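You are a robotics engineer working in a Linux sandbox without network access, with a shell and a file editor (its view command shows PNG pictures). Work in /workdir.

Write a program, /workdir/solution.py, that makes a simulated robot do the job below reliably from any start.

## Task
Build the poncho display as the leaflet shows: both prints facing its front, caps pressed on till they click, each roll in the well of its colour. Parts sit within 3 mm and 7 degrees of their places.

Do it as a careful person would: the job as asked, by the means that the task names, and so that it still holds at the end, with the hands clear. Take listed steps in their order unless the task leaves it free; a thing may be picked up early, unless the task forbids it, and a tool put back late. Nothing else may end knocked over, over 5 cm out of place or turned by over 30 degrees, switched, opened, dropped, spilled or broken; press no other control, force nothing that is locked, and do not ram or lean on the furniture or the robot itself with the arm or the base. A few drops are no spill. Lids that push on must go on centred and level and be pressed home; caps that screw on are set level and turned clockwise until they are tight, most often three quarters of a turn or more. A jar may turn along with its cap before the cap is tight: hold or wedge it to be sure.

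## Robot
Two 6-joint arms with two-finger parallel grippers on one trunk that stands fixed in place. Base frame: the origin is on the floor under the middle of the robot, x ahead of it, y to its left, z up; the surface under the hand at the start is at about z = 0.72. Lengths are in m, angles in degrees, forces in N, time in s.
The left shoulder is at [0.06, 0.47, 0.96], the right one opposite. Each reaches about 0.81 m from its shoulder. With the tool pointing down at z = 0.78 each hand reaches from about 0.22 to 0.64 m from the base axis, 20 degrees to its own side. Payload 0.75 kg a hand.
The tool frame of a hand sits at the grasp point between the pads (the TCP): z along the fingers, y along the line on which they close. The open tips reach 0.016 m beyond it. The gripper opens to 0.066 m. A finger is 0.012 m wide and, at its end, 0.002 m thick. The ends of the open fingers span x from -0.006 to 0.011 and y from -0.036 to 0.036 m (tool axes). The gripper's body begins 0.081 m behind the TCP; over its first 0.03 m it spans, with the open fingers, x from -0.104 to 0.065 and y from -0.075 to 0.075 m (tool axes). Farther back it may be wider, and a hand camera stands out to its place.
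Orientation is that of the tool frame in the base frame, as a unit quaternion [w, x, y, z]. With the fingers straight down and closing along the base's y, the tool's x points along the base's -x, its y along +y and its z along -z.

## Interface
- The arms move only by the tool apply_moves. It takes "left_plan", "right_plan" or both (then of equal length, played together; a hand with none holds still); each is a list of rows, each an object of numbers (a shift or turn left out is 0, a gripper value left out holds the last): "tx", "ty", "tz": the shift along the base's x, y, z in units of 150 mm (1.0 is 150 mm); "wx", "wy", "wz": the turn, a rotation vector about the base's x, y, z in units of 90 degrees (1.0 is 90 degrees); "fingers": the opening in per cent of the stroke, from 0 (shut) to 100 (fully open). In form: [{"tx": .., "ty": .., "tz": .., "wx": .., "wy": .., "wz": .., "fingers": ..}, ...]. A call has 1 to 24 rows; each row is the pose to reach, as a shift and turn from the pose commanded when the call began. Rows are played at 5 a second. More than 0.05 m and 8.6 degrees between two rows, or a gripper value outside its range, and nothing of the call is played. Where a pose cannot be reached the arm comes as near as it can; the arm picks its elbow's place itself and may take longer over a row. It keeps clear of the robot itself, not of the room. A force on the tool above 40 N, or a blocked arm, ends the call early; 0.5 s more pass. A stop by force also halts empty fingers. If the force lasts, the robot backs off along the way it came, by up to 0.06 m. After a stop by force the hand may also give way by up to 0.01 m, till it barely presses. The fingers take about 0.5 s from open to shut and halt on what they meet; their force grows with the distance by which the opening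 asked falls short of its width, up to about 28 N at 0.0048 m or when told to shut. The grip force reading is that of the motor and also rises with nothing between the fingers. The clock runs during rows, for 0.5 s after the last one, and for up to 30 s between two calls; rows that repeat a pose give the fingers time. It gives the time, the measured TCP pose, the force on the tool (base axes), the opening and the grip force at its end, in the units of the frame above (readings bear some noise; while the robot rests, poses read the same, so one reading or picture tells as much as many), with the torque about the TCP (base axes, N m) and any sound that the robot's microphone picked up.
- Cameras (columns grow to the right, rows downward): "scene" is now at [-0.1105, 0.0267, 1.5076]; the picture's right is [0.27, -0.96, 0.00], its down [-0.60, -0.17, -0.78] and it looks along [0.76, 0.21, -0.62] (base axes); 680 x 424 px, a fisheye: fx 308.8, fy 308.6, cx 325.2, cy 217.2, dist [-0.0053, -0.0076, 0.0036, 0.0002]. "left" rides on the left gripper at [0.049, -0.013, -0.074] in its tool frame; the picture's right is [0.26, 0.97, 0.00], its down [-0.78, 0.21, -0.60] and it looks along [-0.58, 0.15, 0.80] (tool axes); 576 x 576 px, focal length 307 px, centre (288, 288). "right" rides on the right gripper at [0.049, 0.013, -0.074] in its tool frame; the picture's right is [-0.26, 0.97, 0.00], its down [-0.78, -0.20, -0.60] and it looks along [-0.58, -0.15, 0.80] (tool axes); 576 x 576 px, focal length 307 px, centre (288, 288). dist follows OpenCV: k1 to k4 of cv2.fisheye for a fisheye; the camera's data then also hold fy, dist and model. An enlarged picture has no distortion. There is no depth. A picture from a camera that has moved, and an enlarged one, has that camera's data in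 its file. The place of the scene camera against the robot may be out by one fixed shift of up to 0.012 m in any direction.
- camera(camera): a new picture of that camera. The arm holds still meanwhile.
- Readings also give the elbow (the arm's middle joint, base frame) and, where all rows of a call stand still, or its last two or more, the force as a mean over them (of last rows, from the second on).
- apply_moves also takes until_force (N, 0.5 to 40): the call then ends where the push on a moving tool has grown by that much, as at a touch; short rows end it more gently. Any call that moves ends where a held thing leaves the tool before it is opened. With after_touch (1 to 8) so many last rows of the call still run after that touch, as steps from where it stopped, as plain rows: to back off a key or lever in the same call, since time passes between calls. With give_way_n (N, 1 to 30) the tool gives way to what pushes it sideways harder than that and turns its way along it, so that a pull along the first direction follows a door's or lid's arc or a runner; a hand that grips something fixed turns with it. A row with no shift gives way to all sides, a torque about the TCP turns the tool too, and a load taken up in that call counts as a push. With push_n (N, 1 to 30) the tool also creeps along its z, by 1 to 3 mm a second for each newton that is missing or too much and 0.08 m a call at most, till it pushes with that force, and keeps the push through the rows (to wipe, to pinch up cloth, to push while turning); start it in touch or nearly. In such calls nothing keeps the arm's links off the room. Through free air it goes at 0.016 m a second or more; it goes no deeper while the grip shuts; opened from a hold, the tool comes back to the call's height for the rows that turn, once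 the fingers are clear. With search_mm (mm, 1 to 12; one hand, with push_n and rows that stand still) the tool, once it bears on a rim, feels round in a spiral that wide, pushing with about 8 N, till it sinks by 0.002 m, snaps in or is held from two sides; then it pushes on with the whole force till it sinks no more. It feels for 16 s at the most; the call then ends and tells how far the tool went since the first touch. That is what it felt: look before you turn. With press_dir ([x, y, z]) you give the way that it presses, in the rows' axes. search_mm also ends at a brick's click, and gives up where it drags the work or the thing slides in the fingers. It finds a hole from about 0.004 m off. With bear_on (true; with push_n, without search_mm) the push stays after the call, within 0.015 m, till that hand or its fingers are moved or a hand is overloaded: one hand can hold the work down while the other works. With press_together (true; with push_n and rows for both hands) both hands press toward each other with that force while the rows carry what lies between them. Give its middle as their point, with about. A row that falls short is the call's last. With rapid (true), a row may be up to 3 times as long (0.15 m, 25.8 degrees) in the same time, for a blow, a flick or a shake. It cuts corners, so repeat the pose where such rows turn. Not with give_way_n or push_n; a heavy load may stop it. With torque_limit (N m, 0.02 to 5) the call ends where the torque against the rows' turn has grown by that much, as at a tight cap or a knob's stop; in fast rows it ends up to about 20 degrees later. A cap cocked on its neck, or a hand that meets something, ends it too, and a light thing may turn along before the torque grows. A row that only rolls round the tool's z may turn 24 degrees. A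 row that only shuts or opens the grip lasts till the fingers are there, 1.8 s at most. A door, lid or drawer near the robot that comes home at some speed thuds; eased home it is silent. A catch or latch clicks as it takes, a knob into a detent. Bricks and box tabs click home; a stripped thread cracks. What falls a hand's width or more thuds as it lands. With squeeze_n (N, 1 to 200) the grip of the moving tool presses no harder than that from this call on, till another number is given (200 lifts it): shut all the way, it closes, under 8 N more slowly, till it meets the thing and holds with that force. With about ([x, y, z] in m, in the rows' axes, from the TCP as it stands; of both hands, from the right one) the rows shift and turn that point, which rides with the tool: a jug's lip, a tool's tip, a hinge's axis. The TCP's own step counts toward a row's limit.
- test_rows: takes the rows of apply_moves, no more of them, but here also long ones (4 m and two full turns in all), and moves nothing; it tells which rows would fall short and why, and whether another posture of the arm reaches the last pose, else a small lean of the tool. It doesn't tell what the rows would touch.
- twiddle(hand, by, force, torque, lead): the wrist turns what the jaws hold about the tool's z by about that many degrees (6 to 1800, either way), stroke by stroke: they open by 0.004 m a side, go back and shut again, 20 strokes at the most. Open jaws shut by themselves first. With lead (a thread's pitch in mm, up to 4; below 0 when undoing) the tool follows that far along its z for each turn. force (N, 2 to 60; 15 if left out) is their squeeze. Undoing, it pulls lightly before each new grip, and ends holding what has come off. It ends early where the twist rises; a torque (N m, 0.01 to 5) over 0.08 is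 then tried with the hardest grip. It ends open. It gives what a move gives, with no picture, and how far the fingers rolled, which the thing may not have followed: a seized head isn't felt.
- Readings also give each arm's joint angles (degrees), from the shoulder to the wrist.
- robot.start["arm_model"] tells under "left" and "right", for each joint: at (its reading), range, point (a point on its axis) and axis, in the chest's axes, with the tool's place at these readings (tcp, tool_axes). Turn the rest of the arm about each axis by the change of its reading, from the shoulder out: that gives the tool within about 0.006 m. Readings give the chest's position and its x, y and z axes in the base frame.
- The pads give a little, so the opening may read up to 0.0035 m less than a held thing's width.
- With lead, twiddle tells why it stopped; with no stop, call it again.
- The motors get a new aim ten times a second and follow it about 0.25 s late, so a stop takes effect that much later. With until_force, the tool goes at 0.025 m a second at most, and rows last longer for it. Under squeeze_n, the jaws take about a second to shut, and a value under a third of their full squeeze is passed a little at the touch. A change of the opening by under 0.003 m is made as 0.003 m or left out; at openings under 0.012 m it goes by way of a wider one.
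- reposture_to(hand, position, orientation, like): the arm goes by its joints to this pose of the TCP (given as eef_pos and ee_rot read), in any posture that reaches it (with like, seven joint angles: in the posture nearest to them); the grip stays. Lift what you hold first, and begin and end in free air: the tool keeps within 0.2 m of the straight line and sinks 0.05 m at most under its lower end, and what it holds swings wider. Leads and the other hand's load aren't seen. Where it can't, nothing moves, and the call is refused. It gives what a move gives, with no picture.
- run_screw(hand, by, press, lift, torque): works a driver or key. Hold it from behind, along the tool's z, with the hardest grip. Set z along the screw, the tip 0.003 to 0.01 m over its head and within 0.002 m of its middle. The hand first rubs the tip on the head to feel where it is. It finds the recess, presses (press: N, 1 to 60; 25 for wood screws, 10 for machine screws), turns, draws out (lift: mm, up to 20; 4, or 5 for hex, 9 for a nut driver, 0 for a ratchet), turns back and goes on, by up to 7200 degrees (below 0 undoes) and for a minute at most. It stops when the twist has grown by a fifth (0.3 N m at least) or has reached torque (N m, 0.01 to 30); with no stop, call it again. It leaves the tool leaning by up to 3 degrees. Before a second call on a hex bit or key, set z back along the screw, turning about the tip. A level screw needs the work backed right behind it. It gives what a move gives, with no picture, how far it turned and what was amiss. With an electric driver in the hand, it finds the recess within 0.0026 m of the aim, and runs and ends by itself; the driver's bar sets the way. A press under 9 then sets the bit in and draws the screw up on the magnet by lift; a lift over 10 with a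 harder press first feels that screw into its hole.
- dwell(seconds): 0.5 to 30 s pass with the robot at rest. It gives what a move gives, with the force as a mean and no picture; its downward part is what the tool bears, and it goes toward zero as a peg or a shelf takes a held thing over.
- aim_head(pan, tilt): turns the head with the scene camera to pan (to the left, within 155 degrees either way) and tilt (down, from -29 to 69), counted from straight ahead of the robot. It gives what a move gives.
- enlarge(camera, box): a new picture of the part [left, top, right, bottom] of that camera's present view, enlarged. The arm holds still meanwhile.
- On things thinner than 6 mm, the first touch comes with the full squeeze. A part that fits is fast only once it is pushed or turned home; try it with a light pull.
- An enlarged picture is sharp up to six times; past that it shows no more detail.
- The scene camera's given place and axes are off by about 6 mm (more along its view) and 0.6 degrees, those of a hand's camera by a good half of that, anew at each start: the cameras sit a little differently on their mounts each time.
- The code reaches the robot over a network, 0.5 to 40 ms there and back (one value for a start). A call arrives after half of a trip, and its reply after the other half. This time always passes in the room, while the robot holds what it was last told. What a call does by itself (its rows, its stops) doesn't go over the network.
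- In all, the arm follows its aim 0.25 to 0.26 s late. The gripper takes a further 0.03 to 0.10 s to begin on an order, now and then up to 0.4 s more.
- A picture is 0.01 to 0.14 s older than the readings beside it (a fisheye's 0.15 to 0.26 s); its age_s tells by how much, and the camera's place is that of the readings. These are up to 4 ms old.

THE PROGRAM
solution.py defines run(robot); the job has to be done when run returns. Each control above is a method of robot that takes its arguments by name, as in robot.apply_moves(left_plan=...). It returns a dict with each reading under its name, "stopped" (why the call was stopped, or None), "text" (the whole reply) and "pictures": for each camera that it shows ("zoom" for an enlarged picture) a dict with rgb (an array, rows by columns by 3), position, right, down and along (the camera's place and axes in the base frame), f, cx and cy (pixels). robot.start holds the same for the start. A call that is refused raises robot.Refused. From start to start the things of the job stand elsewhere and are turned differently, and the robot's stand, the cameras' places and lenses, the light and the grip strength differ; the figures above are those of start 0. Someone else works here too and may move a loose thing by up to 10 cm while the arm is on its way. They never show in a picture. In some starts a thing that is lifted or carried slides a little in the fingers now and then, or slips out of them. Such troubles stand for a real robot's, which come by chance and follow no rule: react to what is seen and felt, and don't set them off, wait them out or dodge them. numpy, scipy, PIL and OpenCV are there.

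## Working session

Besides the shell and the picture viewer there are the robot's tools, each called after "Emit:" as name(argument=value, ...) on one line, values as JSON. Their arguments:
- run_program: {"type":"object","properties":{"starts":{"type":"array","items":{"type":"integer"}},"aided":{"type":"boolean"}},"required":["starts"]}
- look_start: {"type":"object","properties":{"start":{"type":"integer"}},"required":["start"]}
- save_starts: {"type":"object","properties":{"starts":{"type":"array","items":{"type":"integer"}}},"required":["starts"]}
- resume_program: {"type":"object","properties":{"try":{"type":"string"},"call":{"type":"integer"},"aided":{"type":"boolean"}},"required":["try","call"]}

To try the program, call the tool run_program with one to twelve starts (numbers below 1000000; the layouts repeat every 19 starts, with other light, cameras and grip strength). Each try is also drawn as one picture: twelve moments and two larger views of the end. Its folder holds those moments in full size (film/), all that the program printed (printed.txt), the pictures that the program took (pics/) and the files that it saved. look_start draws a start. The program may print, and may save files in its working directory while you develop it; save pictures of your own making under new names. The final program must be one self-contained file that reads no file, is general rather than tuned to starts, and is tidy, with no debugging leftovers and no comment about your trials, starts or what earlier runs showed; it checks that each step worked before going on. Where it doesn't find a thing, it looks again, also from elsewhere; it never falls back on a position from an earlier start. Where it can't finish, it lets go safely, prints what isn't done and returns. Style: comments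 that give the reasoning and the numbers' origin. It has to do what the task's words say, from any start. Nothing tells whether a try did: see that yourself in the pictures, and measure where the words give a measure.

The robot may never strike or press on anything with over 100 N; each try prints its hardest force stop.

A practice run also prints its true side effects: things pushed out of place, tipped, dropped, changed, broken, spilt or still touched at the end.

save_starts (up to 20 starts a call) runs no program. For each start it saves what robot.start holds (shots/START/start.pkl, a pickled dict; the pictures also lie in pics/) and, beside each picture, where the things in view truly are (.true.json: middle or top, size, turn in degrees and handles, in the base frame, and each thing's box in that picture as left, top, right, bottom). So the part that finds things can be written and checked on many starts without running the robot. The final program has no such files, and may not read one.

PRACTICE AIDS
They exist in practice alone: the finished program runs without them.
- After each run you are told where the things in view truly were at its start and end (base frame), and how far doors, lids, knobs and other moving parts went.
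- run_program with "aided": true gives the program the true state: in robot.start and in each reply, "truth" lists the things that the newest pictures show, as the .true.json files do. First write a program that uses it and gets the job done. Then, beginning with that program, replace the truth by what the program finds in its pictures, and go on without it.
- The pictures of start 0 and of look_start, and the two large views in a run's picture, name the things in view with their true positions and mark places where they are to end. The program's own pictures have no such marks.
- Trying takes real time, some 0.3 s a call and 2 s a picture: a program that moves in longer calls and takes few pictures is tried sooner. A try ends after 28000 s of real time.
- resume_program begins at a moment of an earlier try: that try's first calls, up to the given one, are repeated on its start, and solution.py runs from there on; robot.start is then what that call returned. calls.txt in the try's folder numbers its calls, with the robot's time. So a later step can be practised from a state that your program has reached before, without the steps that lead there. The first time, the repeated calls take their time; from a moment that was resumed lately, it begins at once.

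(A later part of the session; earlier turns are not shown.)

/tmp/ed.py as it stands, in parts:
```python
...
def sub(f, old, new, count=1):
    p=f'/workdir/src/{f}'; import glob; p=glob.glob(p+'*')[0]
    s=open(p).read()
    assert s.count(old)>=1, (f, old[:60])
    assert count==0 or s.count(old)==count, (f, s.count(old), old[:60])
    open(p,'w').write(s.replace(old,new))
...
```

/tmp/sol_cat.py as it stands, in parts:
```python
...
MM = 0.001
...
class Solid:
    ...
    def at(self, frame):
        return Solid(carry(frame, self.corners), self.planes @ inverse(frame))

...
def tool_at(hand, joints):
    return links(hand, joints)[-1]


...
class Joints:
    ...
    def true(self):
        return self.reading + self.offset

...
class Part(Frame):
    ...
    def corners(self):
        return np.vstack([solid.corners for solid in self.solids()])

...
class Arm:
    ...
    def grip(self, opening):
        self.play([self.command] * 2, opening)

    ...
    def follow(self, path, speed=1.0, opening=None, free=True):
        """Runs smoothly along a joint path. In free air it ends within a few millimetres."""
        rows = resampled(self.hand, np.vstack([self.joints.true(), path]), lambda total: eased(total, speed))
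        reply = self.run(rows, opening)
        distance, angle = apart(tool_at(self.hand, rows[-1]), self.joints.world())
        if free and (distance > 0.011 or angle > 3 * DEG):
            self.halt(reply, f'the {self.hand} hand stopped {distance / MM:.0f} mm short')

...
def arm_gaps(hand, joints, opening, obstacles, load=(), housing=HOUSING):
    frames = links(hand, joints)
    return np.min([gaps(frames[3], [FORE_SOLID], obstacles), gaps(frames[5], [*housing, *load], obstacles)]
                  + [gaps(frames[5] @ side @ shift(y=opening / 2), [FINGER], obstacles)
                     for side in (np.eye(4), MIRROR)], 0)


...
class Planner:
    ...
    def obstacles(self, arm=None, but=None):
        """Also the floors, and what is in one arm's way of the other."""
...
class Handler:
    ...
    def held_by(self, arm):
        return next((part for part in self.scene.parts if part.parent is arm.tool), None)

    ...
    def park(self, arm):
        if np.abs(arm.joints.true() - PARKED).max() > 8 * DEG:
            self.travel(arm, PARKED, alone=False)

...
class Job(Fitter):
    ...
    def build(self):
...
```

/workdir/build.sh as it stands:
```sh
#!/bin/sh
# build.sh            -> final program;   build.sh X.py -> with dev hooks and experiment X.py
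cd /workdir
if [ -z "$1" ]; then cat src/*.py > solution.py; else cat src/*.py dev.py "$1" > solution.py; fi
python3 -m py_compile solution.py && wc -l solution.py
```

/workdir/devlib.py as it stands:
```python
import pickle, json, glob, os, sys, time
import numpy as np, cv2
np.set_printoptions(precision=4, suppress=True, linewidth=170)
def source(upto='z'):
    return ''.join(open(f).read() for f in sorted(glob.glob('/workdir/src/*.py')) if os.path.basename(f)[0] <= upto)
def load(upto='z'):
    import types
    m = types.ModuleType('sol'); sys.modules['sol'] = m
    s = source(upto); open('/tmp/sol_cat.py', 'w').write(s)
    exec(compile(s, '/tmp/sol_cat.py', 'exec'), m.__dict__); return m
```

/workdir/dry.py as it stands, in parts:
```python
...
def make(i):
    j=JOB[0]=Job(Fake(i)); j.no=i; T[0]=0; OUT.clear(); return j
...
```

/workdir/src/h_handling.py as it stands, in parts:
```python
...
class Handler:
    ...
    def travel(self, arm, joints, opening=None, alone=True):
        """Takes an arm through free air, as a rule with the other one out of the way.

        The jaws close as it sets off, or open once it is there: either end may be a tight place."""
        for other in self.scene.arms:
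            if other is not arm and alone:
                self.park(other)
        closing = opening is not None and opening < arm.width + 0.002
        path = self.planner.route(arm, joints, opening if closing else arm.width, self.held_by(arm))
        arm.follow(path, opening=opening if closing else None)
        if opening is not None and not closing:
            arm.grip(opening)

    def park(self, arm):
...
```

```bash
cd /workdir; cat src/i_fitting.py src/j_job.py
```

```text
# ------------------------------------------------------------------- fitting parts together

@dataclass
class Tuck:
    """A way into a close fit: tipped, a part's low corner finds the hole and then its walls.

    The walls hold the part while it is set upright, so the arm needs to be true only to 2 mm.
    All but the last two figures are pairs, for the part's x and y."""
    corner: np.ndarray              # of the foot
    tilt: np.ndarray                # degrees by which the top leans that way
    inset: np.ndarray               # how far short of the wall the corner comes down
    beyond: np.ndarray              # how far past the wall the soft arm is then sent
    sink: float                     # how far below the rim it is sent meanwhile
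    hover: float                    # how far above the rim it starts

    def pose(self, height, across=(-1, -1), tipped=(1, 1)):
        """The part against the rim: across runs from the inset (-1) to beyond the wall (1)."""
        side = np.multiply(across, np.where(np.greater(across, 0), self.beyond, self.inset))
        x, y = np.radians(self.tilt * tipped)
        return pose(spin([-y, x, 0]), np.r_[self.corner + side, height]) @ shift(*-self.corner)

    def poses(self):
        """One for each row: down, then to the wall and upright, first in x and then in y."""
        state, rows = np.array([self.hover, -1, -1, 1, 1]), []

        def go(count, **changes):
            end = np.array([changes.get(name, value) for name, value in zip(('z', 'x', 'y', 'tip_x', 'tip_y'), state)])
            rows.extend(np.linspace(state, end, count + 1)[1:])
            state[:] = end

        go(round((self.hover + self.sink) / 0.002), z=-self.sink)
        for axis, tilt in zip('xy', self.tilt):
            if tilt:
                go(5, **{axis: 1})
                go(int(abs(tilt) / 1.6) + 3, **{'tip_' + axis: 0})
        go(4, z=-self.sink - 0.003, x=0.3, y=0.3)
        return np.array([self.pose(row[0], row[1:3], row[3:]) for row in rows])


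def mirrored(corner, tilt, inset, beyond, sink, hover=7):
    """The tuck toward each corner; lengths are given in millimetres."""
    signs = itertools.product(*[(1, -1) if each else (1,) for each in tilt])
    return [Tuck(np.multiply(corner, sign) * MM, np.multiply(tilt, sign), np.multiply(inset, sign) * MM,
                 np.multiply(beyond, sign) * MM, sink * MM, hover * MM) for sign in signs]


TUCKS = {
    POST: mirrored((11, 11), (10, 10), (3, 3), (3.5, 3.5), 4.5),
    # The sign starts clear of the pegs, and 5 degrees keep its other corner so; the posts give way to it.
    SIGN: mirrored((136, 0), (5, 0), (3, 0), (2, 0), 8, hover=15),
    STRIP: mirrored((100, 2.5), (1, 15), (2, 1.8), (3, 4.5), 3),
    ROLL: mirrored((19, 0), (8, 0), (3, 0), (3.5, 0), 5) + mirrored((0, 19), (0, 8), (0, 3), (0, 3.5), 5),
}
# Where the hand cannot get lower, these may be let go so far above their seats and slide down.
# The second figure is the height that costs as much as a slight strain.
RELEASES = {ROLL: (np.array([0, 0.012]), 0.008), SIGN: (np.linspace(0, 0.06, 5), 0.025)}


def berth_in_hole(part, rim, depth, turns):
    """The berth in a hole, from the part's pose with its foot at the rim."""
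    heights, scale = RELEASES.get(part.shape, (np.zeros(1), 1))
    seats = (shift(z=heights - depth)[:, None] @ rim @ turns).reshape(-1, 4, 4)
    return Berth(seats, rim[2, 3] + TUCKS[part.shape][0].hover + 0.007, np.repeat((heights / scale) ** 2, len(turns)))


def presses():
    """Tool poses in a cap's frame in which the ends of both fingers bear on its cone."""
    (wide, low), (narrow, high) = CAP_OUTLINE[1:3]
    flank, leans = (wide - narrow) / (high - low), np.array([0, 10, 20, 30] * 2)
    # A pad cuts the cone in a hyperbola; the finger's end touches that where their slopes agree.
    slope = flank * np.tan(leans * DEG)
    x = -ASTRIDE / 2 * slope / np.sqrt(1 - slope ** 2)
    z = low + (wide - np.hypot(x, ASTRIDE / 2)) / flank
    return shift(x, 0, z) @ attitude(0, leans, np.arange(8) > 3) @ shift(-0.0025, 0, -TIP), (leans / 15) ** 2


ASTRIDE = 0.018     # the jaws' opening for pressing on a cap's cone
UNCLICKED = 0.0015  # a cap that has found the peg rests this far above its seat
DOWN = np.array([0, 0, -1.0])


class Fitter(Handler):
    """Puts held parts into their holes and onto their pegs."""

    def tucks_for(self, part, rim):
        """The tucks that the hand and the part have room for, the easiest first."""
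        arm, tucks, grip = self.holder(part), TUCKS[part.shape], inverse(part.local)
        frames = np.array([rim @ tuck.pose(0, (0, 0)) for tuck in tucks])
        joints, span = joints_for(arm.hand, frames @ grip)
        obstacles = self.planner.obstacles(but=part)
        costs = strain(joints, span) + beyond(-arm_gaps(arm.hand, joints, arm.width, obstacles), -0.012, 0.003)
        if part.shape is SIGN:
            # A touch at the end that is nearer to the grip would add to the twist of its weight.
            costs += [1.5 * (tuck.corner[0] * grip[0, 3] > 0) for tuck in tucks]
        else:
            others = [(solid, 0) for other in self.scene.parts[1:] if other.known and other is not part
                      for solid in other.solids()]
            costs += beyond(-gaps(frames, part.shape.solids, others), -0.008, 0.002)
        return [tucks[k] for k in np.argsort(costs) if costs[k] < costs.min() + 3] or tucks

    @staticmethod
    def foot_in(frame, part):
        corners = part.shape.solids[0].corners
        return carry(inverse(frame) @ part.world(), corners[corners[:, 2] < MM])

    def height_over(self, part, frame):
        """Of the highest point of a part's foot over the origin of a frame."""
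        return self.foot_in(frame, part)[:, 2].max()

    def hover(self, part, rim, tuck, targets):
        """Holds a part where a tuck starts, and does so again if it is not where it was believed."""
        for _ in range(3):
            self.move_part(part, [rim() @ tuck.pose(tuck.hover + above) for above in (0.005, 0)], free=False)
            believed = self.foot_in(rim(), part)
            self.measure(part, targets)
            if np.abs(self.foot_in(rim(), part) - believed).max() < 0.003:
                return
            self.move_part(part, [shift(z=0.008) @ part.world()], free=False)

    def tuck_in(self, part, rim, depth, targets):
        """Puts a held part into its hole; rim() gives its upright pose with the foot at the rim."""
        arm, tucks = self.holder(part), self.tucks_for(part, rim())
        for attempt in range(4):
            tuck = tucks[attempt // 2 % len(tucks)]
            self.hover(part, rim, tuck, targets)
            arm.run(arm.path_through(rim() @ tuck.poses() @ inverse(part.local)))
            if part.shape in PLATES:
                # With one end on the rim, a plate turns in the fingers and the arm cannot tell.
                self.measure(part, targets)
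            if self.height_over(part, rim()) < -0.002 and self.push_home(part, rim, depth, targets):
                return
            lift = tuck.hover + 0.005 - self.foot_in(rim(), part)[:, 2].min()
            self.move_part(part, [shift(z=lift) @ part.world()], free=False)
        raise Trouble(f'the {part.name} does not go in')

    def push_home(self, part, rim, depth, targets):
        """Tells whether a part that seems to have entered its hole goes far enough down to be let go."""
        # How far the hand can follow it depends on the grip as it is by now.
        berth = berth_in_hole(part, rim(), depth, AS_IT_IS[None])
        costs = self.planner.costs(self.holder(part), part, berth, inverse(part.local)[None])[:, 0]
        depth = rim()[2, 3] - berth.seats[costs.argmin() if np.isfinite(costs.min()) else -1][2, 3]
        # A short push first: a long one on a part that stands on the rim would twist it out of the grip.
        if not self.push_down(part, rim() @ shift(z=-min(depth, 0.008))):
            return False
        for _ in range(2):
            self.push_down(part, rim() @ shift(z=-depth))
            self.measure(part, targets)
            if not 0.003 < self.height_over(part, rim()) + depth < depth - 0.004:
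                break
        return self.height_over(part, rim()) + depth < max(0.004, 0.25 * depth)

    def push_down(self, part, seat):
        """Slides a part down its hole to a seat, rocking it if it sticks."""
        arm = self.holder(part)
        self.move_part(part, [shift(z=-0.002) @ seat], 0.2, free=False)
        for force in (3, 6):
            if self.height_over(part, seat) < 0.0025:
                break
            angles = np.linspace(0, 4 * np.pi, 20)
            sway = 0.003 * np.sin(angles / 4)
            frames = shift(sway * np.cos(angles), sway * np.sin(angles), -0.002) @ seat
            forces = np.outer(np.minimum(np.sin(angles / 4) * 2, 1), force * DOWN)
            arm.run(arm.path_through(frames @ inverse(part.local)), forces=forces)
        return self.height_over(part, seat) < 0.003

    def set_on_peg(self, cap, post, spot):
        """Pecks for the peg: a cap that misses it stops some 6 mm higher than one that finds it.

        Sliding it about would not help, as the post's top would go along within its play."""
        aside = np.array([(0, 0), (0, 0), (0, 0), (1, 0), (-1, 0), (0, 1), (0, -1), (0, 0)]) * 1.5 * MM
        for attempt, (x, y) in enumerate(aside):
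            def over(height):
                return post.world() @ spot @ shift(x, y, height)

            self.move_part(cap, [over(PEG_HIGH + 0.012)], free=False)
            if attempt % 2 == 0:
                self.move_part(cap, [over(PEG_HIGH + 0.005)], 0.1, free=False)
                self.measure(cap, [post], [over(0)[:3, 3]])
            self.move_part(cap, [over(PEG_HIGH + 0.0015)], 0.1, free=False)
            self.move_part(cap, [over(0.001)], 0.05, free=False)
            if self.height_over(cap, over(0)) < 0.0055:
                # The cap may have slid in the fingers instead.
                self.measure(cap, [post], [over(0)[:3, 3]])
            if self.height_over(cap, over(0)) < 0.0055 or self.has_clicked():
                return self.let_go(cap, post.world() @ spot @ shift(z=UNCLICKED), post)
        raise Trouble('the cap does not find the peg')

    def has_clicked(self):
        return any(word in arm.heard for arm in self.scene.arms for word in ('snap', 'click'))

    def forget_sounds(self):
        for arm in self.scene.arms:
            arm.heard = ''

    def press_on(self, cap):
        """Presses a cap home. That takes some 12 N, about what would slide it through a grip."""
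        (tools, liking), choices = presses(), []
        berth = Berth(cap.world() @ ALL_ROUND, cap.world()[2, 3] + 0.025, kind='rest')
        for arm in self.scene.arms:
            poses = berth.seats[:, None] @ tools
            way = np.abs(arm.joints_for(poses) - arm.joints.true()).max(-1)
            costs = self.planner.costs(arm, cap, berth, tools) + liking + way
            choices.append((costs.min(), arm, poses.reshape(-1, 4, 4)[costs.argmin()]))
        cost, arm, tool = min(choices, key=lambda choice: choice[0])
        if np.isinf(cost):
            raise Trouble('no hand can press on the cap')
        self.travel(arm, arm.joints_for(tool @ shift(z=-BACK)), CAP.opening)
        views = self.views_of(arm, cap.corners())
        self.locate([cap.parent] if cap.parent else [], views)
        self.check(cap, views, WOBBLED)
        tool = shift(*(cap.world() - berth.seats[0])[:3, 3]) @ tool
        arm.glide([shift(z=0.015) @ tool], opening=ASTRIDE)
        arm.glide([tool], 0.15, free=False)
        goal, force = arm.joints_for(tool), 0
        # It clicks a millimetre short of its seat. Fingers that sink by 8 mm have slid off the cone.
        while force < (15 if self.has_clicked() else 22) and arm.tool.world()[2, 3] > tool[2, 3] - 0.008:
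            arm.run([goal] * 3, forces=np.outer(force + np.arange(1, 4), DOWN))
            force += 3
        # The jaws open as the push ends, or the robot would take the cap for a thing that it has lost.
        with suppress(Trouble):
            arm.run([goal] * 3, ASTRIDE + 0.004, np.outer((0.5 * force, 0.15 * force, 0), DOWN))
        arm.glide([shift(z=0.035) @ tool], 0.3, CAP.opening, free=False)


# --------------------------------------------------------------------------------- the job

# Seats in the plinth's frame; the grooves face each other. PEG is a cap's seat in a post's frame.
POST_SEATS = [shift(*socket) @ turn_z(180 * k) for k, socket in enumerate(SOCKETS)]
SIGN_SEAT = shift(y=SOCKETS[0][1], z=SOCKETS[0][2] + GROOVE_FLOOR)
STRIP_SEAT, ROLL_SEATS = shift(*SLOT), [shift(*well) for well in WELLS]
PEG = shift(PEG_X, 0, POST_HIGH)


class Job(Fitter):
    """The leaflet's steps. Each starts from how things are, so that it can simply be tried again."""

    def __init__(self, robot):
        super().__init__(robot)
        self.seats = {}             # of the parts that are in place, in the plinth's frame
        self.slides, self.rolls = 0, []

    def nearest(self, parts, place):
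        """Of two parts that are alike, the one to use for a place."""
        return min((part for part in parts if part not in self.seats), key=lambda part: (
            not self.holder(part), not part.known, np.linalg.norm(part.world()[:3, 3] - place)))

    def sits(self, part, seat, above=0.003):
        """The task's 3 mm and 7 degrees. Sideways a hole leaves less, but a picture may be 2 mm off."""
        error = inverse(self.scene.plinth.world() @ seat) @ part.world()
        middle = np.array([[0, 0, part.shape.high / 2]])
        x, y, z = (carry(error, middle) - middle)[0]
        angle = tilt_of(error) if part.shape.outline else apart(AS_IT_IS, error)[1] / DEG
        return part.known and not self.holder(part) and -0.01 < z < above and np.hypot(x, y) < 0.005 and angle < 7

    def accept(self, part, seat):
        plinth = self.scene.plinth
        if not self.sits(part, seat):
            raise Trouble(f'the {part.name} does not sit right')
        # Nothing sinks below its seat; a picture that says so is wrong.
        sunk = max(((plinth.world() @ seat) - part.world())[2, 3], 0)
        if part.parent is None or sunk > MM:
            part.put(shift(z=sunk) @ part.world(), WOBBLED, plinth)
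        self.seats[part] = seat

    def posts_in_order(self):
        return sorted(self.scene.posts, key=lambda post: self.seats[post][0, 3])

    def read_wells(self):
        self.require(self.scene.plinth)
        for arm in self.scene.arms:
            self.park(arm)
        self.rolls = self.scene.well_colours()

    def burden(self, place):
        """How hard the work is with the plinth in some place.

        The strip counts on its own: it has to be taken from beside the sign, and its slot may be far off."""
        scene, cost = self.scene, remoteness(place) + (wrapped(yaw_of(place) - 90, 180) / 10) ** 2
        if scene.strip in self.seats or not scene.strip.known:
            return cost
        with scene.belief.supposing():
            scene.plinth.local = place
            for part, seat in zip([scene.sign, *scene.posts, *scene.caps], [SIGN_SEAT, *POST_SEATS, *POST_SEATS @ PEG]):
                part.put(place @ seat, WOBBLED)
            leg = self.planner.leg(scene.strip, self.berth_in_plinth(scene.strip, STRIP_SEAT))
        # Up to 9 is what two easy grips cost.
        return cost + 0.3 * np.clip(leg.cost - 9, 0, 80)

    def place_plinth(self):
        """Brings the plinth within easy reach. Each further slide has to bring more than the one before."""
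        while self.slides < 5:
            least, goal = self.burden(self.scene.plinth.world()) - 0.4 * (1 + self.slides), None
            for place in self.planner.plinth_places():
                if remoteness(place) > least:
                    break
                if (burden := self.burden(place)) < least:
                    least, goal = burden, place
            if goal is None:
                break
            self.slides += 1
            self.slide_plinth(goal)

    def berth_in_plinth(self, part, seat):
        rim = self.scene.plinth.world() @ shift(z=-seat[2, 3]) @ seat
        return berth_in_hole(part, rim, -seat[2, 3], ALL_ROUND if part.shape.outline else AS_IT_IS[None])

    def fit_into_plinth(self, part, seat):
        plinth = self.scene.plinth
        if not self.sits(part, seat):
            chosen = self.bring(part, self.berth_in_plinth(part, seat))
            rim = shift(*seat[:2, 3]) @ turn_z(yaw_of(inverse(plinth.world()) @ chosen) if part.shape.outline
                                               else yaw_of(seat))
            self.tuck_in(part, lambda: plinth.world() @ rim, -seat[2, 3], [plinth])
            self.let_go(part, plinth.world() @ shift(z=seat[2, 3]) @ rim, plinth)
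        self.accept(part, seat)

    def fit_post(self, socket):
        seat = POST_SEATS[socket]
        self.fit_into_plinth(self.nearest(self.scene.posts, (self.scene.plinth.world() @ seat)[:3, 3]), seat)

    def fit_sign(self):
        sign, plinth, posts, depth = self.scene.sign, self.scene.plinth, self.posts_in_order(), POST_HIGH - GROOVE_FLOOR

        def rim():
            tops = np.array([carry(post.world(), np.array([[0, 0, POST_HIGH]]))[0] for post in posts])
            return shift(*tops.mean(0)) @ turn_z(np.degrees(np.arctan2(*(tops[1] - tops[0])[1::-1])))

        if not self.sits(sign, SIGN_SEAT):
            self.bring(sign, berth_in_hole(sign, rim(), depth, AS_IT_IS[None]))
            self.tuck_in(sign, rim, depth, posts)
            self.let_go(sign, plinth.world() @ SIGN_SEAT, plinth)
        self.accept(sign, SIGN_SEAT)

    def fit_cap(self, socket):
        plinth, post = self.scene.plinth, self.posts_in_order()[socket]
        top = post.world() @ PEG
        cap = self.nearest(self.scene.caps, top[:3, 3])

        def on_peg():
            return self.sits(cap, inverse(plinth.world()) @ post.world() @ PEG, above=0.006)

        if not on_peg():
            seat = self.bring(cap, Berth(top @ ALL_ROUND, top[2, 3] + PEG_HIGH + 0.014))
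            self.forget_sounds()
            self.set_on_peg(cap, post, PEG @ inverse(top) @ seat)
        if not on_peg():
            raise Trouble('the cap does not sit on the peg')
        self.press_on(cap)
        if not self.has_clicked():
            cap.lose()
            raise Trouble('the cap does not click')
        self.forget_sounds()
        cap.put(post.world() @ PEG, WOBBLED, post)
        self.seats[cap] = self.seats[post] @ PEG

    def fit_strip(self):
        self.fit_into_plinth(self.scene.strip, STRIP_SEAT)

    def fit_roll(self, well):
        self.fit_into_plinth(self.rolls[well], ROLL_SEATS[well])

    def order_of_wells(self):
        """Each hand fills its wells toward its own side, so that no roll stands in its way."""
        def rank(well):
            roll, seat = self.rolls[well], ROLL_SEATS[well]
            arm = self.planner.leg(roll, self.berth_in_plinth(roll, seat)).last_arm if roll.known else None
            side = SIDE[arm.hand] if arm else 1
            return side, side * (self.scene.plinth.world() @ seat)[1, 3]

        return sorted(range(len(WELLS)), key=rank)

    def stages(self):
        """Lists of tasks; those of one list may be done in any order, but all before the next list."""
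        yield [(self.survey,)]
        yield [(self.read_wells,)]
        yield [(self.calibrate, arm) for arm in self.scene.arms]
        yield [(self.place_plinth,)]
        # Posts and caps lie to the right; their far places are filled first.
        order = 1 if self.scene.plinth.world()[1, 0] < 0 else -1
        yield [(self.fit_post, socket) for socket in range(2)[::order]]
        yield [(self.fit_sign,)]
        yield [(self.fit_cap, socket) for socket in range(2)[::order]]
        yield [(self.fit_strip,)]
        yield [(self.place_plinth,)]
        yield [(self.fit_roll, well) for well in self.order_of_wells()]

    def free_hands(self, but=()):
        for part in map(self.held_by, self.scene.arms):
            if part and part.shape not in but:
                self.put_down(part)

    def attempt(self, task, *arguments):
        """Tries a task up to six times, each time after a look at how things are now."""
        for tries in range(6):
            try:
                if self.scene.stands:
                    self.audit()
                if tries in (2, 4):
                    # A new grip may do better; a plate, though, would fall over when let go.
                    self.free_hands(but=PLATES)
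                task(*arguments)
                return True
            except (Trouble, ValueError, self.scene.robot.Refused) as trouble:
                print(f'{task.__name__}: {trouble}')
                self.back_out()
        return False

    def withdraw(self):
        self.free_hands()
        for arm in self.scene.arms:
            self.park(arm)

    def inspect(self):
        """Looks at the finished display, as far as the head sees it."""
        view = self.scene.view(np.vstack([part.corners() for part in (self.scene.plinth, *self.seats)]))
        self.locate([self.scene.plinth], [view])
        for part, seat in list(self.seats.items()):
            if self.sight(part, [view], WOBBLED) < 0 and self.sight(part, doubt=WOBBLED) < 0 or not self.sits(part, seat):
                del self.seats[part]

    def work_through(self, stage):
        """A task that fails gets a second turn after the others, which may have made room for it."""
        for _ in range(2):
            pending = []
            for task in stage:
                if not self.attempt(*task):
                    pending.append(task)
                    if not self.scene.stands or not self.attempt(self.withdraw):
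                        return False
            stage = pending
        return not stage

    def build(self):
        for stage in self.stages():
            if not self.work_through(stage):
                break
        if self.scene.stands and self.attempt(self.withdraw):
            self.attempt(self.inspect)
        undone = [part.name for part in self.scene.parts[1:] if part not in self.seats]
        print('Not in place: ' + ', '.join(undone) if undone else 'The display is built.')


def run(robot):
    Job(robot).build()
```

```bash
cd /workdir; (OMP_NUM_THREADS=1 python3 dry.py 14 0 3 11 4 8 18 1 2 > /tmp/dryA.txt 2>&1 &) ; OMP_NUM_THREADS=1 python3 dry.py 5 6 7 9 10 12 13 15 16 17 > /tmp/dryB.txt 2>&1; sleep 45; cat /tmp/dryA.txt /tmp/dryB.txt
```

```text
The display is built.
14 sim 754s cpu 31s slide38->(0.529,0.028) pos:R5[x0 z130 l60]r pos:L0[x0 z90 l49] pos:R0[x0 z110 l37] sig:R9[x-45 z120 l11]s sig:R1[x-68 z120 l44r] cap:R10[x1 z19 l0]r cap:L4[x-2 z22 l30] cap:R2[x-0 z21 l20] str:L23[x-53 z33 l33r]s str:L6[x80 z33 l44] slide30->(0.499,0.028) ora:L10[x0 z75 l28r]r ora:R5[x3 z76 l70] red:L5[x0 z62 l28]r red:R1[x0 z75 l64] yel:L12[x0 z87 l64] gre:L9[x0 z87 l28] blu:L4[x0 z75 l76] pur:L1[x0 z75 l76]
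The display is built.
0 sim 680s cpu 26s slide21->(0.475,-0.003) pos:R2[x0 z145 l72r] pos:R0[x0 z70 l49] sig:R4[x-23 z120 l22] cap:R8[x-4 z21 l50] cap:R1[x1 z20 l10] str:R8[x0 z33 l0]s str:R2[x-53 z33 l44r] yel:L9[x0 z62 l0]r yel:R5[x0 z87 l40] ora:L7[x0 z62 l0]r ora:R3[x0 z75 l52] red:L5[x0 z62 l0]r red:R1[x0 z75 l40] gre:L9[x0 z87 l28] blu:L3[x0 z75 l76] pur:L1[x0 z75 l76]
fit_post: the right arm has no free way
The display is built.
3 sim 708s cpu 30s slide38->(0.473,0.019) pos:R3[x0 z145 l72r] pos:R0[x0 z110 l25] pos:R0[x0 z110 l25] sig:R6[x-22 z120 l0]s sig:R1[x-45 z120 l33r] cap:R9[x2 z19 l0]r cap:L3[x1 z22 l30] cap:R1[x1 z20 l10] str:R11[x27 z33 l11]s str:R2[x-53 z33 l44r] ora:L6[x0 z62 l28]r ora:R2[x-0 z75 l52] red:L5[x0 z62 l40]r red:R1[x0 z75 l40] yel:L8[x0 z87 l64] gre:L5[x0 z75 l40] blu:L3[x0 z75 l76] pur:L1[x0 z75 l76]
fit_post: the right arm has no free way
The display is built.
11 sim 697s cpu 29s slide28->(0.475,-0.003) pos:R2[x0 z145 l72r] pos:R0[x0 z90 l25] pos:R0[x0 z90 l25] sig:R4[x-23 z120 l22] cap:R13[x1 z19 l0]r cap:L8[x0 z19 l40r] cap:R1[x1 z20 l10] str:R8[x0 z33 l0]s str:R2[x-53 z33 l44r] yel:L9[x0 z62 l0]r yel:R5[x0 z87 l40] ora:L7[x0 z62 l28]r ora:R3[x0 z78 l52] red:L5[x0 z62 l40]r red:R1[x-0 z75 l64] gre:L9[x0 z87 l28] blu:L3[x0 z75 l76] pur:L1[x0 z75 l76]
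The display is built.
4 sim 641s cpu 18s slide69->(0.483,-0.007) pos:R5[x0 z70 l49]r pos:L0[x0 z90 l49] pos:R0[x0 z70 l60] sig:R4[x68 z120 l55r] cap:R11[x-2 z22 l30]r cap:L3[x-0 z21 l20] cap:R3[x-0 z21 l20] str:R4[x0 z33 l22r] pur:L4[x0 z62 l28]r pur:R0[x0 z62 l40] blu:L2[x0 z75 l40] gre:L2[x-3 z80 l35] yel:L2[x0 z87 l28] ora:L4[x-4 z78 l52] red:L0[x0 z75 l76]
The display is built.
8 sim 609s cpu 16s slide61->(0.490,-0.000) pos:R5[x0 z90 l49]r pos:L0[x-0 z70 l49] pos:R0[x0 z90 l25] sig:R4[x68 z120 l55r] cap:R12[x2 z19 l0]r cap:L7[x-2 z22 l40] cap:R3[x1 z22 l30] str:L4[x0 z33 l22r] pur:L4[x0 z87 l64] blu:L2[x0 z75 l40] gre:L2[x-3 z80 l35] yel:L2[x0 z87 l28] ora:L2[x0 z75 l76] red:L0[x0 z75 l76]
The display is built.
18 sim 683s cpu 17s slide50->(0.549,-0.076) slide66->(0.483,-0.075) pos:R5[x0 z70 l49]r pos:L0[x-0 z90 l49] pos:R0[x0 z70 l60] sig:R3[x68 z120 l55r] cap:R9[x-5 z21 l50] cap:R2[x1 z20 l10] str:R1[x0 z33 l0] blu:L4[x0 z62 l15]r blu:R0[x0 z62 l28] pur:L5[x0 z62 l15]r pur:R1[x0 z75 l64] gre:L3[x0 z75 l40] yel:L2[x-3 z80 l35] ora:L3[x0 z62 l28] red:L0[x0 z75 l76]
The display is built.
1 sim 612s cpu 16s slide84->(0.440,0.024) pos:R4[x0 z70 l49]r pos:L0[x0 z70 l60] pos:R0[x0 z110 l25] sig:R3[x68 z120 l44r] cap:R9[x2 z19 l0]r cap:L4[x3 z19 l10r] cap:R2[x-0 z21 l20] str:L3[x-27 z33 l0] pur:L1[x0 z75 l52] blu:L2[x-3 z80 l35] gre:L2[x0 z87 l28] yel:L2[x0 z75 l15] ora:L2[x0 z75 l76] red:L1[x0 z62 l64]
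fit_post: the right arm has no free way
The display is built.
2 sim 693s cpu 27s slide50->(0.428,0.001) pos:R1[x0 z145 l60] pos:R0[x0 z90 l25] pos:R0[x0 z90 l25] sig:R1[x-23 z120 l22] cap:R7[x3 z22 l40] cap:R1[x0 z20 l10] str:R7[x0 z33 l0]s str:R1[x-27 z33 l44r] yel:L5[x0 z62 l0]r yel:R1[x0 z75 l40] ora:L5[x0 z62 l0]r ora:R1[x-3 z78 l52] red:L5[x0 z62 l0]r red:R1[x-0 z75 l40] gre:L2[x0 z75 l40] blu:L1[x-4 z78 l52] pur:L0[x0 z75 l76]
The display is built.
5 sim 572s cpu 16s pos:R4[x0 z70 l49]r pos:L0[x-0 z70 l49] pos:R0[x0 z90 l25] sig:R3[x68 z120 l33r] cap:R8[x0 z20 l10]r cap:L2[x-0 z20 l10] cap:R2[x0 z20 l10] str:R2[x27 z33 l0] pur:L2[x0 z75 l64r] blu:L2[x-3 z80 l35] gre:L2[x0 z87 l28] yel:L2[x0 z75 l15] ora:L2[x0 z75 l76] red:L1[x0 z62 l64]
fit_post: the right arm has no free way
The display is built.
6 sim 693s cpu 28s slide76->(0.430,-0.000) pos:R1[x0 z145 l60] pos:R0[x0 z90 l25] pos:R0[x0 z90 l25] sig:R1[x-22 z120 l22] cap:R7[x-7 z19 l40r] cap:R1[x0 z20 l10] str:R7[x0 z33 l0]s str:R1[x-27 z33 l44r] yel:L5[x0 z62 l0]r yel:R1[x0 z75 l40] ora:L5[x0 z62 l0]r ora:R1[x-3 z78 l52] red:L5[x0 z62 l0]r red:R1[x0 z75 l40] gre:L2[x0 z75 l40] blu:L1[x-4 z78 l52] pur:L0[x0 z75 l76]
The display is built.
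7 sim 628s cpu 18s slide71->(0.430,0.073) pos:R4[x0 z70 l49]r pos:L0[x0 z70 l60] pos:R0[x0 z110 l25] sig:R4[x68 z120 l55r] cap:R7[x2 z18 l0]r cap:L1[x-1 z20 l10] cap:R2[x-0 z21 l20] str:L3[x0 z33 l0] pur:L0[x0 z62 l52] blu:L2[x0 z87 l28] gre:L2[x0 z75 l15] yel:L2[x0 z75 l15] ora:L2[x-4 z78 l52] red:L1[x0 z75 l64]
The display is built.
9 sim 579s cpu 16s pos:R4[x0 z70 l49]r pos:L0[x0 z70 l60] pos:R0[x0 z90 l25] sig:R4[x68 z120 l33r] cap:R8[x-1 z20 l10]r cap:L2[x-1 z20 l10] cap:R2[x-0 z21 l20] str:L2[x-27 z33 l0] pur:L1[x0 z75 l64r] blu:L2[x-3 z80 l35] gre:L2[x0 z87 l28] yel:L2[x0 z75 l15] ora:L2[x0 z75 l76] red:L1[x0 z75 l76]
The display is built.
10 sim 567s cpu 15s pos:R4[x0 z70 l49]r pos:L0[x0 z70 l60] pos:R0[x0 z90 l25] sig:R4[x68 z120 l33r] cap:R7[x1 z20 l10]r cap:L2[x-0 z21 l20] cap:R2[x-0 z21 l20] str:L1[x0 z33 l0] pur:L0[x0 z62 l40] blu:L2[x0 z87 l28] gre:L2[x0 z75 l15] yel:L2[x0 z75 l15] ora:L2[x0 z87 l28r] red:L1[x0 z75 l64]
The display is built.
12 sim 614s cpu 16s slide117->(0.431,-0.017) pos:R4[x0 z70 l49]r pos:L0[x-0 z90 l25] pos:R0[x0 z70 l60] sig:R2[x68 z120 l44r] cap:R8[x4 z19 l10r]r cap:L2[x1 z20 l10] cap:R1[x1 z20 l10] str:R3[x27 z33 l0] pur:L3[x0 z75 l52] blu:L2[x0 z75 l40] gre:L2[x0 z87 l28] yel:L2[x0 z75 l15] ora:L4[x0 z75 l28] red:L1[x0 z62 l64]
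The display is built.
13 sim 576s cpu 16s pos:R4[x0 z70 l49]r pos:L0[x0 z70 l60] pos:R0[x0 z90 l25] sig:R2[x68 z120 l44r] cap:R8[x-1 z20 l10]r cap:L3[x5 z20 l20r] cap:R2[x0 z21 l20] str:R2[x27 z33 l0] pur:L2[x0 z75 l64r] blu:L2[x0 z75 l40] gre:L2[x-3 z80 l35] yel:L2[x0 z75 l15] ora:L2[x0 z75 l76] red:L1[x0 z75 l76]
The display is built.
15 sim 627s cpu 17s slide48->(0.430,-0.001) pos:R4[x0 z70 l49]r pos:L0[x0 z70 l49] pos:R0[x0 z70 l49] sig:R3[x68 z120 l33r] cap:R8[x-2 z19 l10r]r cap:L2[x0 z20 l10] cap:R2[x-1 z20 l10] str:R2[x27 z33 l0] pur:L1[x0 z75 l64r] blu:L2[x-3 z80 l35] gre:L2[x0 z87 l28] yel:L2[x0 z75 l15] ora:L3[x0 z75 l76] red:L1[x0 z62 l64]
The display is built.
16 sim 620s cpu 18s slide63->(0.443,-0.002) pos:R4[x0 z70 l49]r pos:L0[x-0 z70 l60] pos:R0[x0 z110 l25] sig:R2[x67 z120 l44r] cap:R10[x2 z19 l0]r cap:L5[x0 z21 l20] cap:R2[x1 z20 l10] str:L3[x-27 z33 l0] pur:L1[x0 z75 l64r] blu:L2[x-3 z80 l35] gre:L2[x0 z87 l28] yel:L2[x0 z75 l15] ora:L2[x0 z75 l64] red:L1[x0 z75 l76]
fit_post: the right arm has no free way
The display is built.
17 sim 676s cpu 27s slide57->(0.432,-0.001) pos:R1[x0 z145 l60] pos:R0[x0 z90 l25] pos:R0[x0 z90 l25] sig:R1[x-45 z120 l22r] cap:R8[x2 z19 l40r] cap:R1[x-1 z20 l10] str:R7[x27 z33 l11r]s str:R1[x-27 z33 l44r] yel:L5[x0 z62 l0]r yel:R1[x0 z75 l40] ora:L6[x0 z75 l40r]r ora:R1[x3 z78 l52] red:L5[x0 z62 l0]r red:R1[x0 z75 l40] gre:L2[x0 z75 l40] blu:L2[x-4 z78 l52] pur:L0[x0 z75 l76]
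```

```bash
cd /workdir; cat > /tmp/d1.py <<'E'
import sys; sys.path.insert(0,'/workdir')
from dry import *
import dry
_route=Planner.route
def route(s,arm,goal,opening,part=None):
    try: return _route(s,arm,goal,opening,part)
    except Trouble:
        hand=arm.hand; ends=np.array([arm.joints.true(),goal]); load=[x.at(part.local) for x in part.shape.solids] if part else []
        obs=s.obstacles(arm,part)
        print('ends',np.degrees(ends).round(0),tool_at(hand,ends)[:,:3,3].round(3),opening,part and part.name)
        print('room',arm_gaps(hand,ends,opening,obs,load))
        for k,o in enumerate(obs):
            g=arm_gaps(hand,ends,opening,[o],load)
            if g.min()<.029: print(k,o[0].corners.mean(0).round(3),np.ptp(o[0].corners,axis=0).round(3),g.round(4))
        import traceback; traceback.print_stack(limit=5)
        sys.exit()
Planner.route=route
j=make(int(sys.argv[1])); j.build()
E
python3 /tmp/d1.py 2; python3 /tmp/d1.py 11
```

```text
ends [[ 51.  40.  77.  75.  33. -94.]
 [ 10.  23. 101.  31.  55. -96.]] [[ 0.38   0.099  0.917]
 [ 0.474 -0.31   0.864]] 0.034 None
room [0.0154 0.006 ]
13 [ 0.474 -0.289  0.808] [0.022 0.022 0.158] [0.03  0.006]
14 [ 0.476 -0.289  0.892] [0.008 0.008 0.009] [0.03   0.0136]
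15 [0.38  0.142 0.828] [0.022 0.022 0.158] [0.0154 0.03  ]
16 [0.38  0.144 0.912] [0.008 0.008 0.009] [0.0215 0.03  ]
ends [[ 46.  47.  74.  97.  41.  64.]
 [  8.  31.  87.  28.  61. -95.]] [[ 0.427  0.09   0.907]
 [ 0.528 -0.32   0.864]] 0.034 None
room [0.0179 0.006 ]
13 [ 0.528 -0.299  0.808] [0.022 0.022 0.158] [0.03  0.006]
14 [ 0.53  -0.299  0.892] [0.008 0.008 0.009] [0.03   0.0136]
15 [0.427 0.137 0.828] [0.022 0.022 0.158] [0.0179 0.03  ]
16 [0.427 0.139 0.912] [0.008 0.008 0.009] [0.026 0.03 ]  File "/tmp/sol_cat.py", line 2255, in fit_into_plinth
    chosen = self.bring(part, self.berth_in_plinth(part, seat))
  File "/tmp/sol_cat.py", line 1876, in bring
    if not self.take(leg.arm, part, leg.grip):
  File "/tmp/sol_cat.py", line 1776, in take
    self.travel(arm, arm.joints_for(planned @ shift(z=-BACK)), shape.opening)
  File "/tmp/sol_cat.py", line 1650, in travel
    path = self.planner.route(arm, joints, opening if closing else arm.width, self.held_by(arm))
  File "/tmp/d1.py", line 15, in route
    import traceback; traceback.print_stack(limit=5)
  File "/tmp/sol_cat.py", line 2255, in fit_into_plinth
    chosen = self.bring(part, self.berth_in_plinth(part, seat))
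  File "/tmp/sol_cat.py", line 1876, in bring
    if not self.take(leg.arm, part, leg.grip):
  File "/tmp/sol_cat.py", line 1776, in take
    self.travel(arm, arm.joints_for(planned @ shift(z=-BACK)), shape.opening)
  File "/tmp/sol_cat.py", line 1650, in travel
    path = self.planner.route(arm, joints, opening if closing else arm.width, self.held_by(arm))
  File "/tmp/d1.py", line 15, in route
    import traceback; traceback.print_stack(limit=5)
```

```bash
cd /workdir; cat /tmp/ed.py; python3 - <<'E'
import sys; sys.path.insert(0,'/tmp')
from ed import *
sub('h','''        The jaws close as it sets off, or open once it is there: either end may be a tight place."""
        for other in self.scene.arms:
            if other is not arm and alone:
                self.park(other)
        closing = opening is not None and opening < arm.width + 0.002
        path = self.planner.route(arm, joints, opening if closing else arm.width, self.held_by(arm))
        arm.follow(path, opening=opening if closing else None)
        if opening is not None and not closing:
            arm.grip(opening)
''','''        The jaws change as it sets off, or once it is there if that leaves more room in a tight place."""
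        for other in self.scene.arms:
            if other is not arm and alone:
                self.park(other)
        part, ends, early = self.held_by(arm), np.array([arm.joints.true(), joints]), False
        if opening is not None:
            obstacles = self.planner.obstacles(arm, part)
            new, old = (arm_gaps(arm.hand, ends, width, obstacles).min() for width in (opening, arm.width))
            early = new > min(old, 0.014) - MM
        path = self.planner.route(arm, joints, opening if early else arm.width, part)
        arm.follow(path, opening=opening if early else None)
        if opening is not None and not early:
            arm.grip(opening)
''')
E
./build.sh; (OMP_NUM_THREADS=1 python3 dry.py 2 3 14 > /tmp/dryA.txt 2>&1 &) ; OMP_NUM_THREADS=1 python3 dry.py 11 6 17 5 > /tmp/dryB.txt 2>&1; sleep 5; cut -c1-150 /tmp/dryA.txt /tmp/dryB.txt; cat col.py | head -60; cat rep.py
```

```text
import sys
def sub(f, old, new, count=1):
    p=f'/workdir/src/{f}'; import glob; p=glob.glob(p+'*')[0]
    s=open(p).read()
    assert s.count(old)>=1, (f, old[:60])
    assert count==0 or s.count(old)==count, (f, s.count(old), old[:60])
    open(p,'w').write(s.replace(old,new))
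def between_(f, start, end, new):
    import glob; p=glob.glob(f'/workdir/src/{f}*')[0]; s=open(p).read()
    assert s.count(start)==1,(f,start,s.count(start))
    a=s.index(start); b=s.index(end,a) if end else len(s)
    open(p,'w').write(s[:a]+new+s[b:])
2393 solution.py
fit_sign: the right arm has no free way
The display is built.
2 sim 684s cpu 27s slide50->(0.428,0.001) pos:R1[x0 z145 l60] pos:R0[x0 z90 l25] sig:R1[x-23 z120 l22] sig:R1[x-23 z120 l22] cap:R7[x3 z22 l40] cap:R1
fit_sign: the right arm has no free way
The display is built.
3 sim 699s cpu 31s slide38->(0.473,0.019) pos:R3[x0 z145 l72r] pos:R0[x0 z110 l25] sig:R6[x-22 z120 l0]s sig:R6[x-22 z120 l0]s sig:R1[x-45 z120 l33r] 
The display is built.
14 sim 746s cpu 34s slide38->(0.529,0.028) pos:R5[x0 z130 l60]r pos:L0[x0 z90 l49] pos:R0[x0 z110 l37] sig:R9[x-45 z120 l11]s sig:R1[x-68 z120 l44r] c
The display is built.
11 sim 686s cpu 28s slide28->(0.475,-0.003) pos:R2[x0 z145 l72r] pos:R0[x0 z90 l25] sig:R4[x-23 z120 l22] cap:R13[x1 z19 l0]r cap:L8[x0 z19 l40r] cap:
The display is built.
6 sim 683s cpu 28s slide76->(0.430,-0.000) pos:R1[x0 z145 l60] pos:R0[x0 z90 l25] sig:R1[x-22 z120 l22] cap:R7[x-7 z19 l40r] cap:R1[x0 z20 l10] str:R7
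The display is built.
17 sim 666s cpu 29s slide57->(0.432,-0.001) pos:R1[x0 z145 l60] pos:R0[x0 z90 l25] sig:R1[x-45 z120 l22r] cap:R8[x2 z19 l40r] cap:R1[x-1 z20 l10] str:
The display is built.
5 sim 563s cpu 19s pos:R4[x0 z70 l49]r pos:L0[x-0 z70 l49] pos:R0[x0 z90 l25] sig:R3[x68 z120 l33r] cap:R8[x0 z20 l10]r cap:L2[x-0 z20 l10] cap:R2[x0 
import pickle,json,numpy as np,cv2
np.set_printoptions(precision=2,suppress=True,linewidth=170)
def proj(p,P):
    C=(np.array(P)-p['position'])@np.column_stack([p['right'],p['down'],p['along']])
    r=np.hypot(C[:,0],C[:,1]); t=np.arctan2(r,C[:,2]); d=t*(1+sum(k*t**(2*i+2) for i,k in enumerate(p['dist'])))
    return np.c_[p['f']*d*C[:,0]/r+p['cx']-.5,p['fy']*d*C[:,1]/r+p['cy']-.5]
from collections import defaultdict
D=defaultdict(list)
for i in range(19):
    s=pickle.load(open(f'shots/{i}/start.pkl','rb')); t=json.load(open(f'shots/{i}/pics/000_scene.true.json'))['things']; p=s['pictures']['scene']; im=p['rgb'].astype(float)
    b=[x for x in t if 'board' in x['name']][0]['centre']
    g=np.array([[b[0]+x,b[1]+y,.729] for x in np.linspace(-.14,.15,20) for y in np.linspace(-.4,.4,40)]); u=proj(p,g).round().astype(int); c=im[u[:,1],u[:,0]]
    sat=1-c.min(1)/c.max(1); c=c[(sat<.35)&(c.max(1)>55)]; w=np.median(c,0); D['board'].append(w)
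    for x in t:
        n=x['name']
        if 'board' in n or 'box' not in x: continue
        x0,y0,x1,y1=x['box']; c=im[max(y0-3,0):y1+3,x0-3:x1+3].reshape(-1,3)/w
        hsv=cv2.cvtColor(c[None].astype(np.float32),cv2.COLOR_RGB2HSV)[0]; h,sa,v=hsv.T
        H={'red':0,'orange':25,'yellow':50,'green':120,'blue':215,'purple':285}
        k=n.split()[0]
        if k in H: m=(np.abs((h-H[k]+180)%360-180)<(12 if H[k]<60 else 30))&(sa>.4)&(v>.8)
        elif 'plinth' in n: m=(np.abs(h-165)<30)&(sa>.3)
        elif 'cap' in n or 'strip' in n: m=(sa>.5)
        elif 'post' in n: m=(v>1.15)&(sa<.6)&(sa>.1)
        else: m=(v>1.0)&(sa<.3)&(sa>.06)
        if m.sum()>3: D[n].append(np.median(hsv[m],0))
    g=np.array([[b[0]+.19,b[1]+y,.72] for y in np.linspace(-.4,.4,40)]); u=proj(p,g).round().astype(int); c=im[u[:,1],u[:,0]]/w
    hsv=cv2.cvtColor(c[None].astype(np.float32),cv2.COLOR_RGB2HSV)[0]; D['table'].append(np.median(hsv[hsv[:,1]>.6],0))
for k,v in D.items():
    v=np.array(v)
    if 'red' in k: v[:,0]=(v[:,0]+180)%360-180
    print(k.ljust(20),len(v),np.nanmin(v,0),np.nanmedian(v,0),np.nanmax(v,0))
from devlib import *
from mont import mont
S=load('f'); globals().update({k:v for k,v in S.__dict__.items() if not k.startswith('__')})
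class Eye:
    def __init__(s,T): s.T=T
    def world(s): return s.T
def read(run):
    f=open(glob.glob(f'/workdir/runs/{run}*/dev.pkl')[0],'rb'); V={}; F=[]; M=[]
    while True:
        try: e=pickle.load(f)
        except Exception: break
        if e[0]=='view': V[e[1]]=e
        elif e[0]=='fit': F.append(e)
        else: M.append(e)
    return V,F,M
def mkview(e):
    rgb=cv2.imdecode(np.frombuffer(e[4],np.uint8),1)[...,::-1]
    return View(dict(rgb=np.ascontiguousarray(rgb),f=e[5],cx=e[6][0]+.5,cy=e[6][1]+.5),Eye(e[7]))
def covers_of(f): return [(Solid(c.astype(float),p.astype(float)),g) for c,p,g in f[9]]
def overlay(V,F,no,size=500,crop=False,name=None):
    v=mkview(V[no]); k=size/v.size[0]; box=(0,0,v.size[0])
    fs=[f for f in F if f[1]==no and len(f[8]) and (name is None or name in f[2])]
    if crop and fs:
        p=v.trace(fs[-1][6],fs[-1][8].astype(float))[0]; r=np.ptp(p,axis=0).max()*.6+8; c=(p.min(0)+p.max(0))/2; box=(c[0]-r,c[1]-r,2*r); k=size/box[2]
    A=np.array([[k,0,(.5-box[0])*k-.5],[0,k,(.5-box[1])*k-.5]])
    src=v.rgb if k>=1 else cv2.GaussianBlur(v.rgb,(0,0),.4/k)
    im=cv2.warpAffine(src,A,(size,size),flags=cv2.INTER_LINEAR)
    for f in fs:
        p,n,_=v.trace(f[6],f[8].astype(float)); miss,ok=v.edge_near(p,n,2); ok&=np.abs(miss)<1.3
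        for (x,y),o in zip(p@A[:,:2].T+A[:,2],ok): cv2.circle(im,(int(x*16),int(y*16)),14,(0,255,255) if o else (255,0,255),-1,cv2.LINE_AA,4)
    cv2.putText(im,f"v{no} "+' '.join(f"{f[2][:4]}{f[7]:.2f}" for f in fs),(3,14),0,.45,(255,255,0),1)
    return np.ascontiguousarray(im[...,::-1])
if __name__=='__main__':
    # rep.py run cols size v1 v2c run2:v3 ...
    run=sys.argv[1]; V,F,M=read(run); out=[]
    for a in sys.argv[4:]:
        if ':' in a: run,a=a.split(':'); V,F,M=read(run)
        out.append(overlay(V,F,int(a.rstrip('cn')),int(sys.argv[3]),a.endswith('c'),'none' if a.endswith('n') else None))
    mont(out,'/workdir/pics/m.png',int(sys.argv[2]))
```

```bash
cd /workdir; python3 /tmp/d1.py 2 2>&1 | grep -v '^  ' ; python3 /tmp/d1.py 3 2>&1 | head -30
```

```text
ends [[  58.   17.  107.  -30.   47.   78.]
 [  30.   39.   66.   11.   94. -150.]] [[ 0.354 -0.137  0.882]
 [ 0.441 -0.209  0.895]] 0.034 None
room [0.006  0.0145]
5 [ 0.4   -0.208  0.797] [0.272 0.01  0.136] [0.03   0.0145]
13 [ 0.375 -0.138  0.828] [0.022 0.022 0.158] [0.006 0.03 ]
14 [ 0.375 -0.14   0.912] [0.008 0.008 0.009] [0.0147 0.03  ]
  File "/tmp/sol_cat.py", line 2278, in fit_sign
    self.bring(sign, berth_in_hole(sign, rim(), depth, AS_IT_IS[None]))
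  File "/tmp/sol_cat.py", line 1880, in bring
    if not self.take(leg.arm, part, leg.grip):
  File "/tmp/sol_cat.py", line 1780, in take
    self.travel(arm, arm.joints_for(planned @ shift(z=-BACK)), shape.opening)
  File "/tmp/sol_cat.py", line 1654, in travel
    path = self.planner.route(arm, joints, opening if early else arm.width, part)
  File "/tmp/d1.py", line 15, in route
    import traceback; traceback.print_stack(limit=5)
ends [[ 55.  22.  94. -26.  52.  71.]
 [ 35.  34.  71.  -0.  75.  37.]] [[ 0.397 -0.118  0.902]
 [ 0.474 -0.181  0.899]] 0.034 None
room [0.006 0.018]
5 [ 0.452 -0.18   0.797] [0.272 0.014 0.136] [0.03  0.018]
13 [ 0.418 -0.119  0.828] [0.023 0.023 0.158] [0.006  0.0248]
14 [ 0.418 -0.121  0.912] [0.008 0.008 0.009] [0.0122 0.03  ]
```

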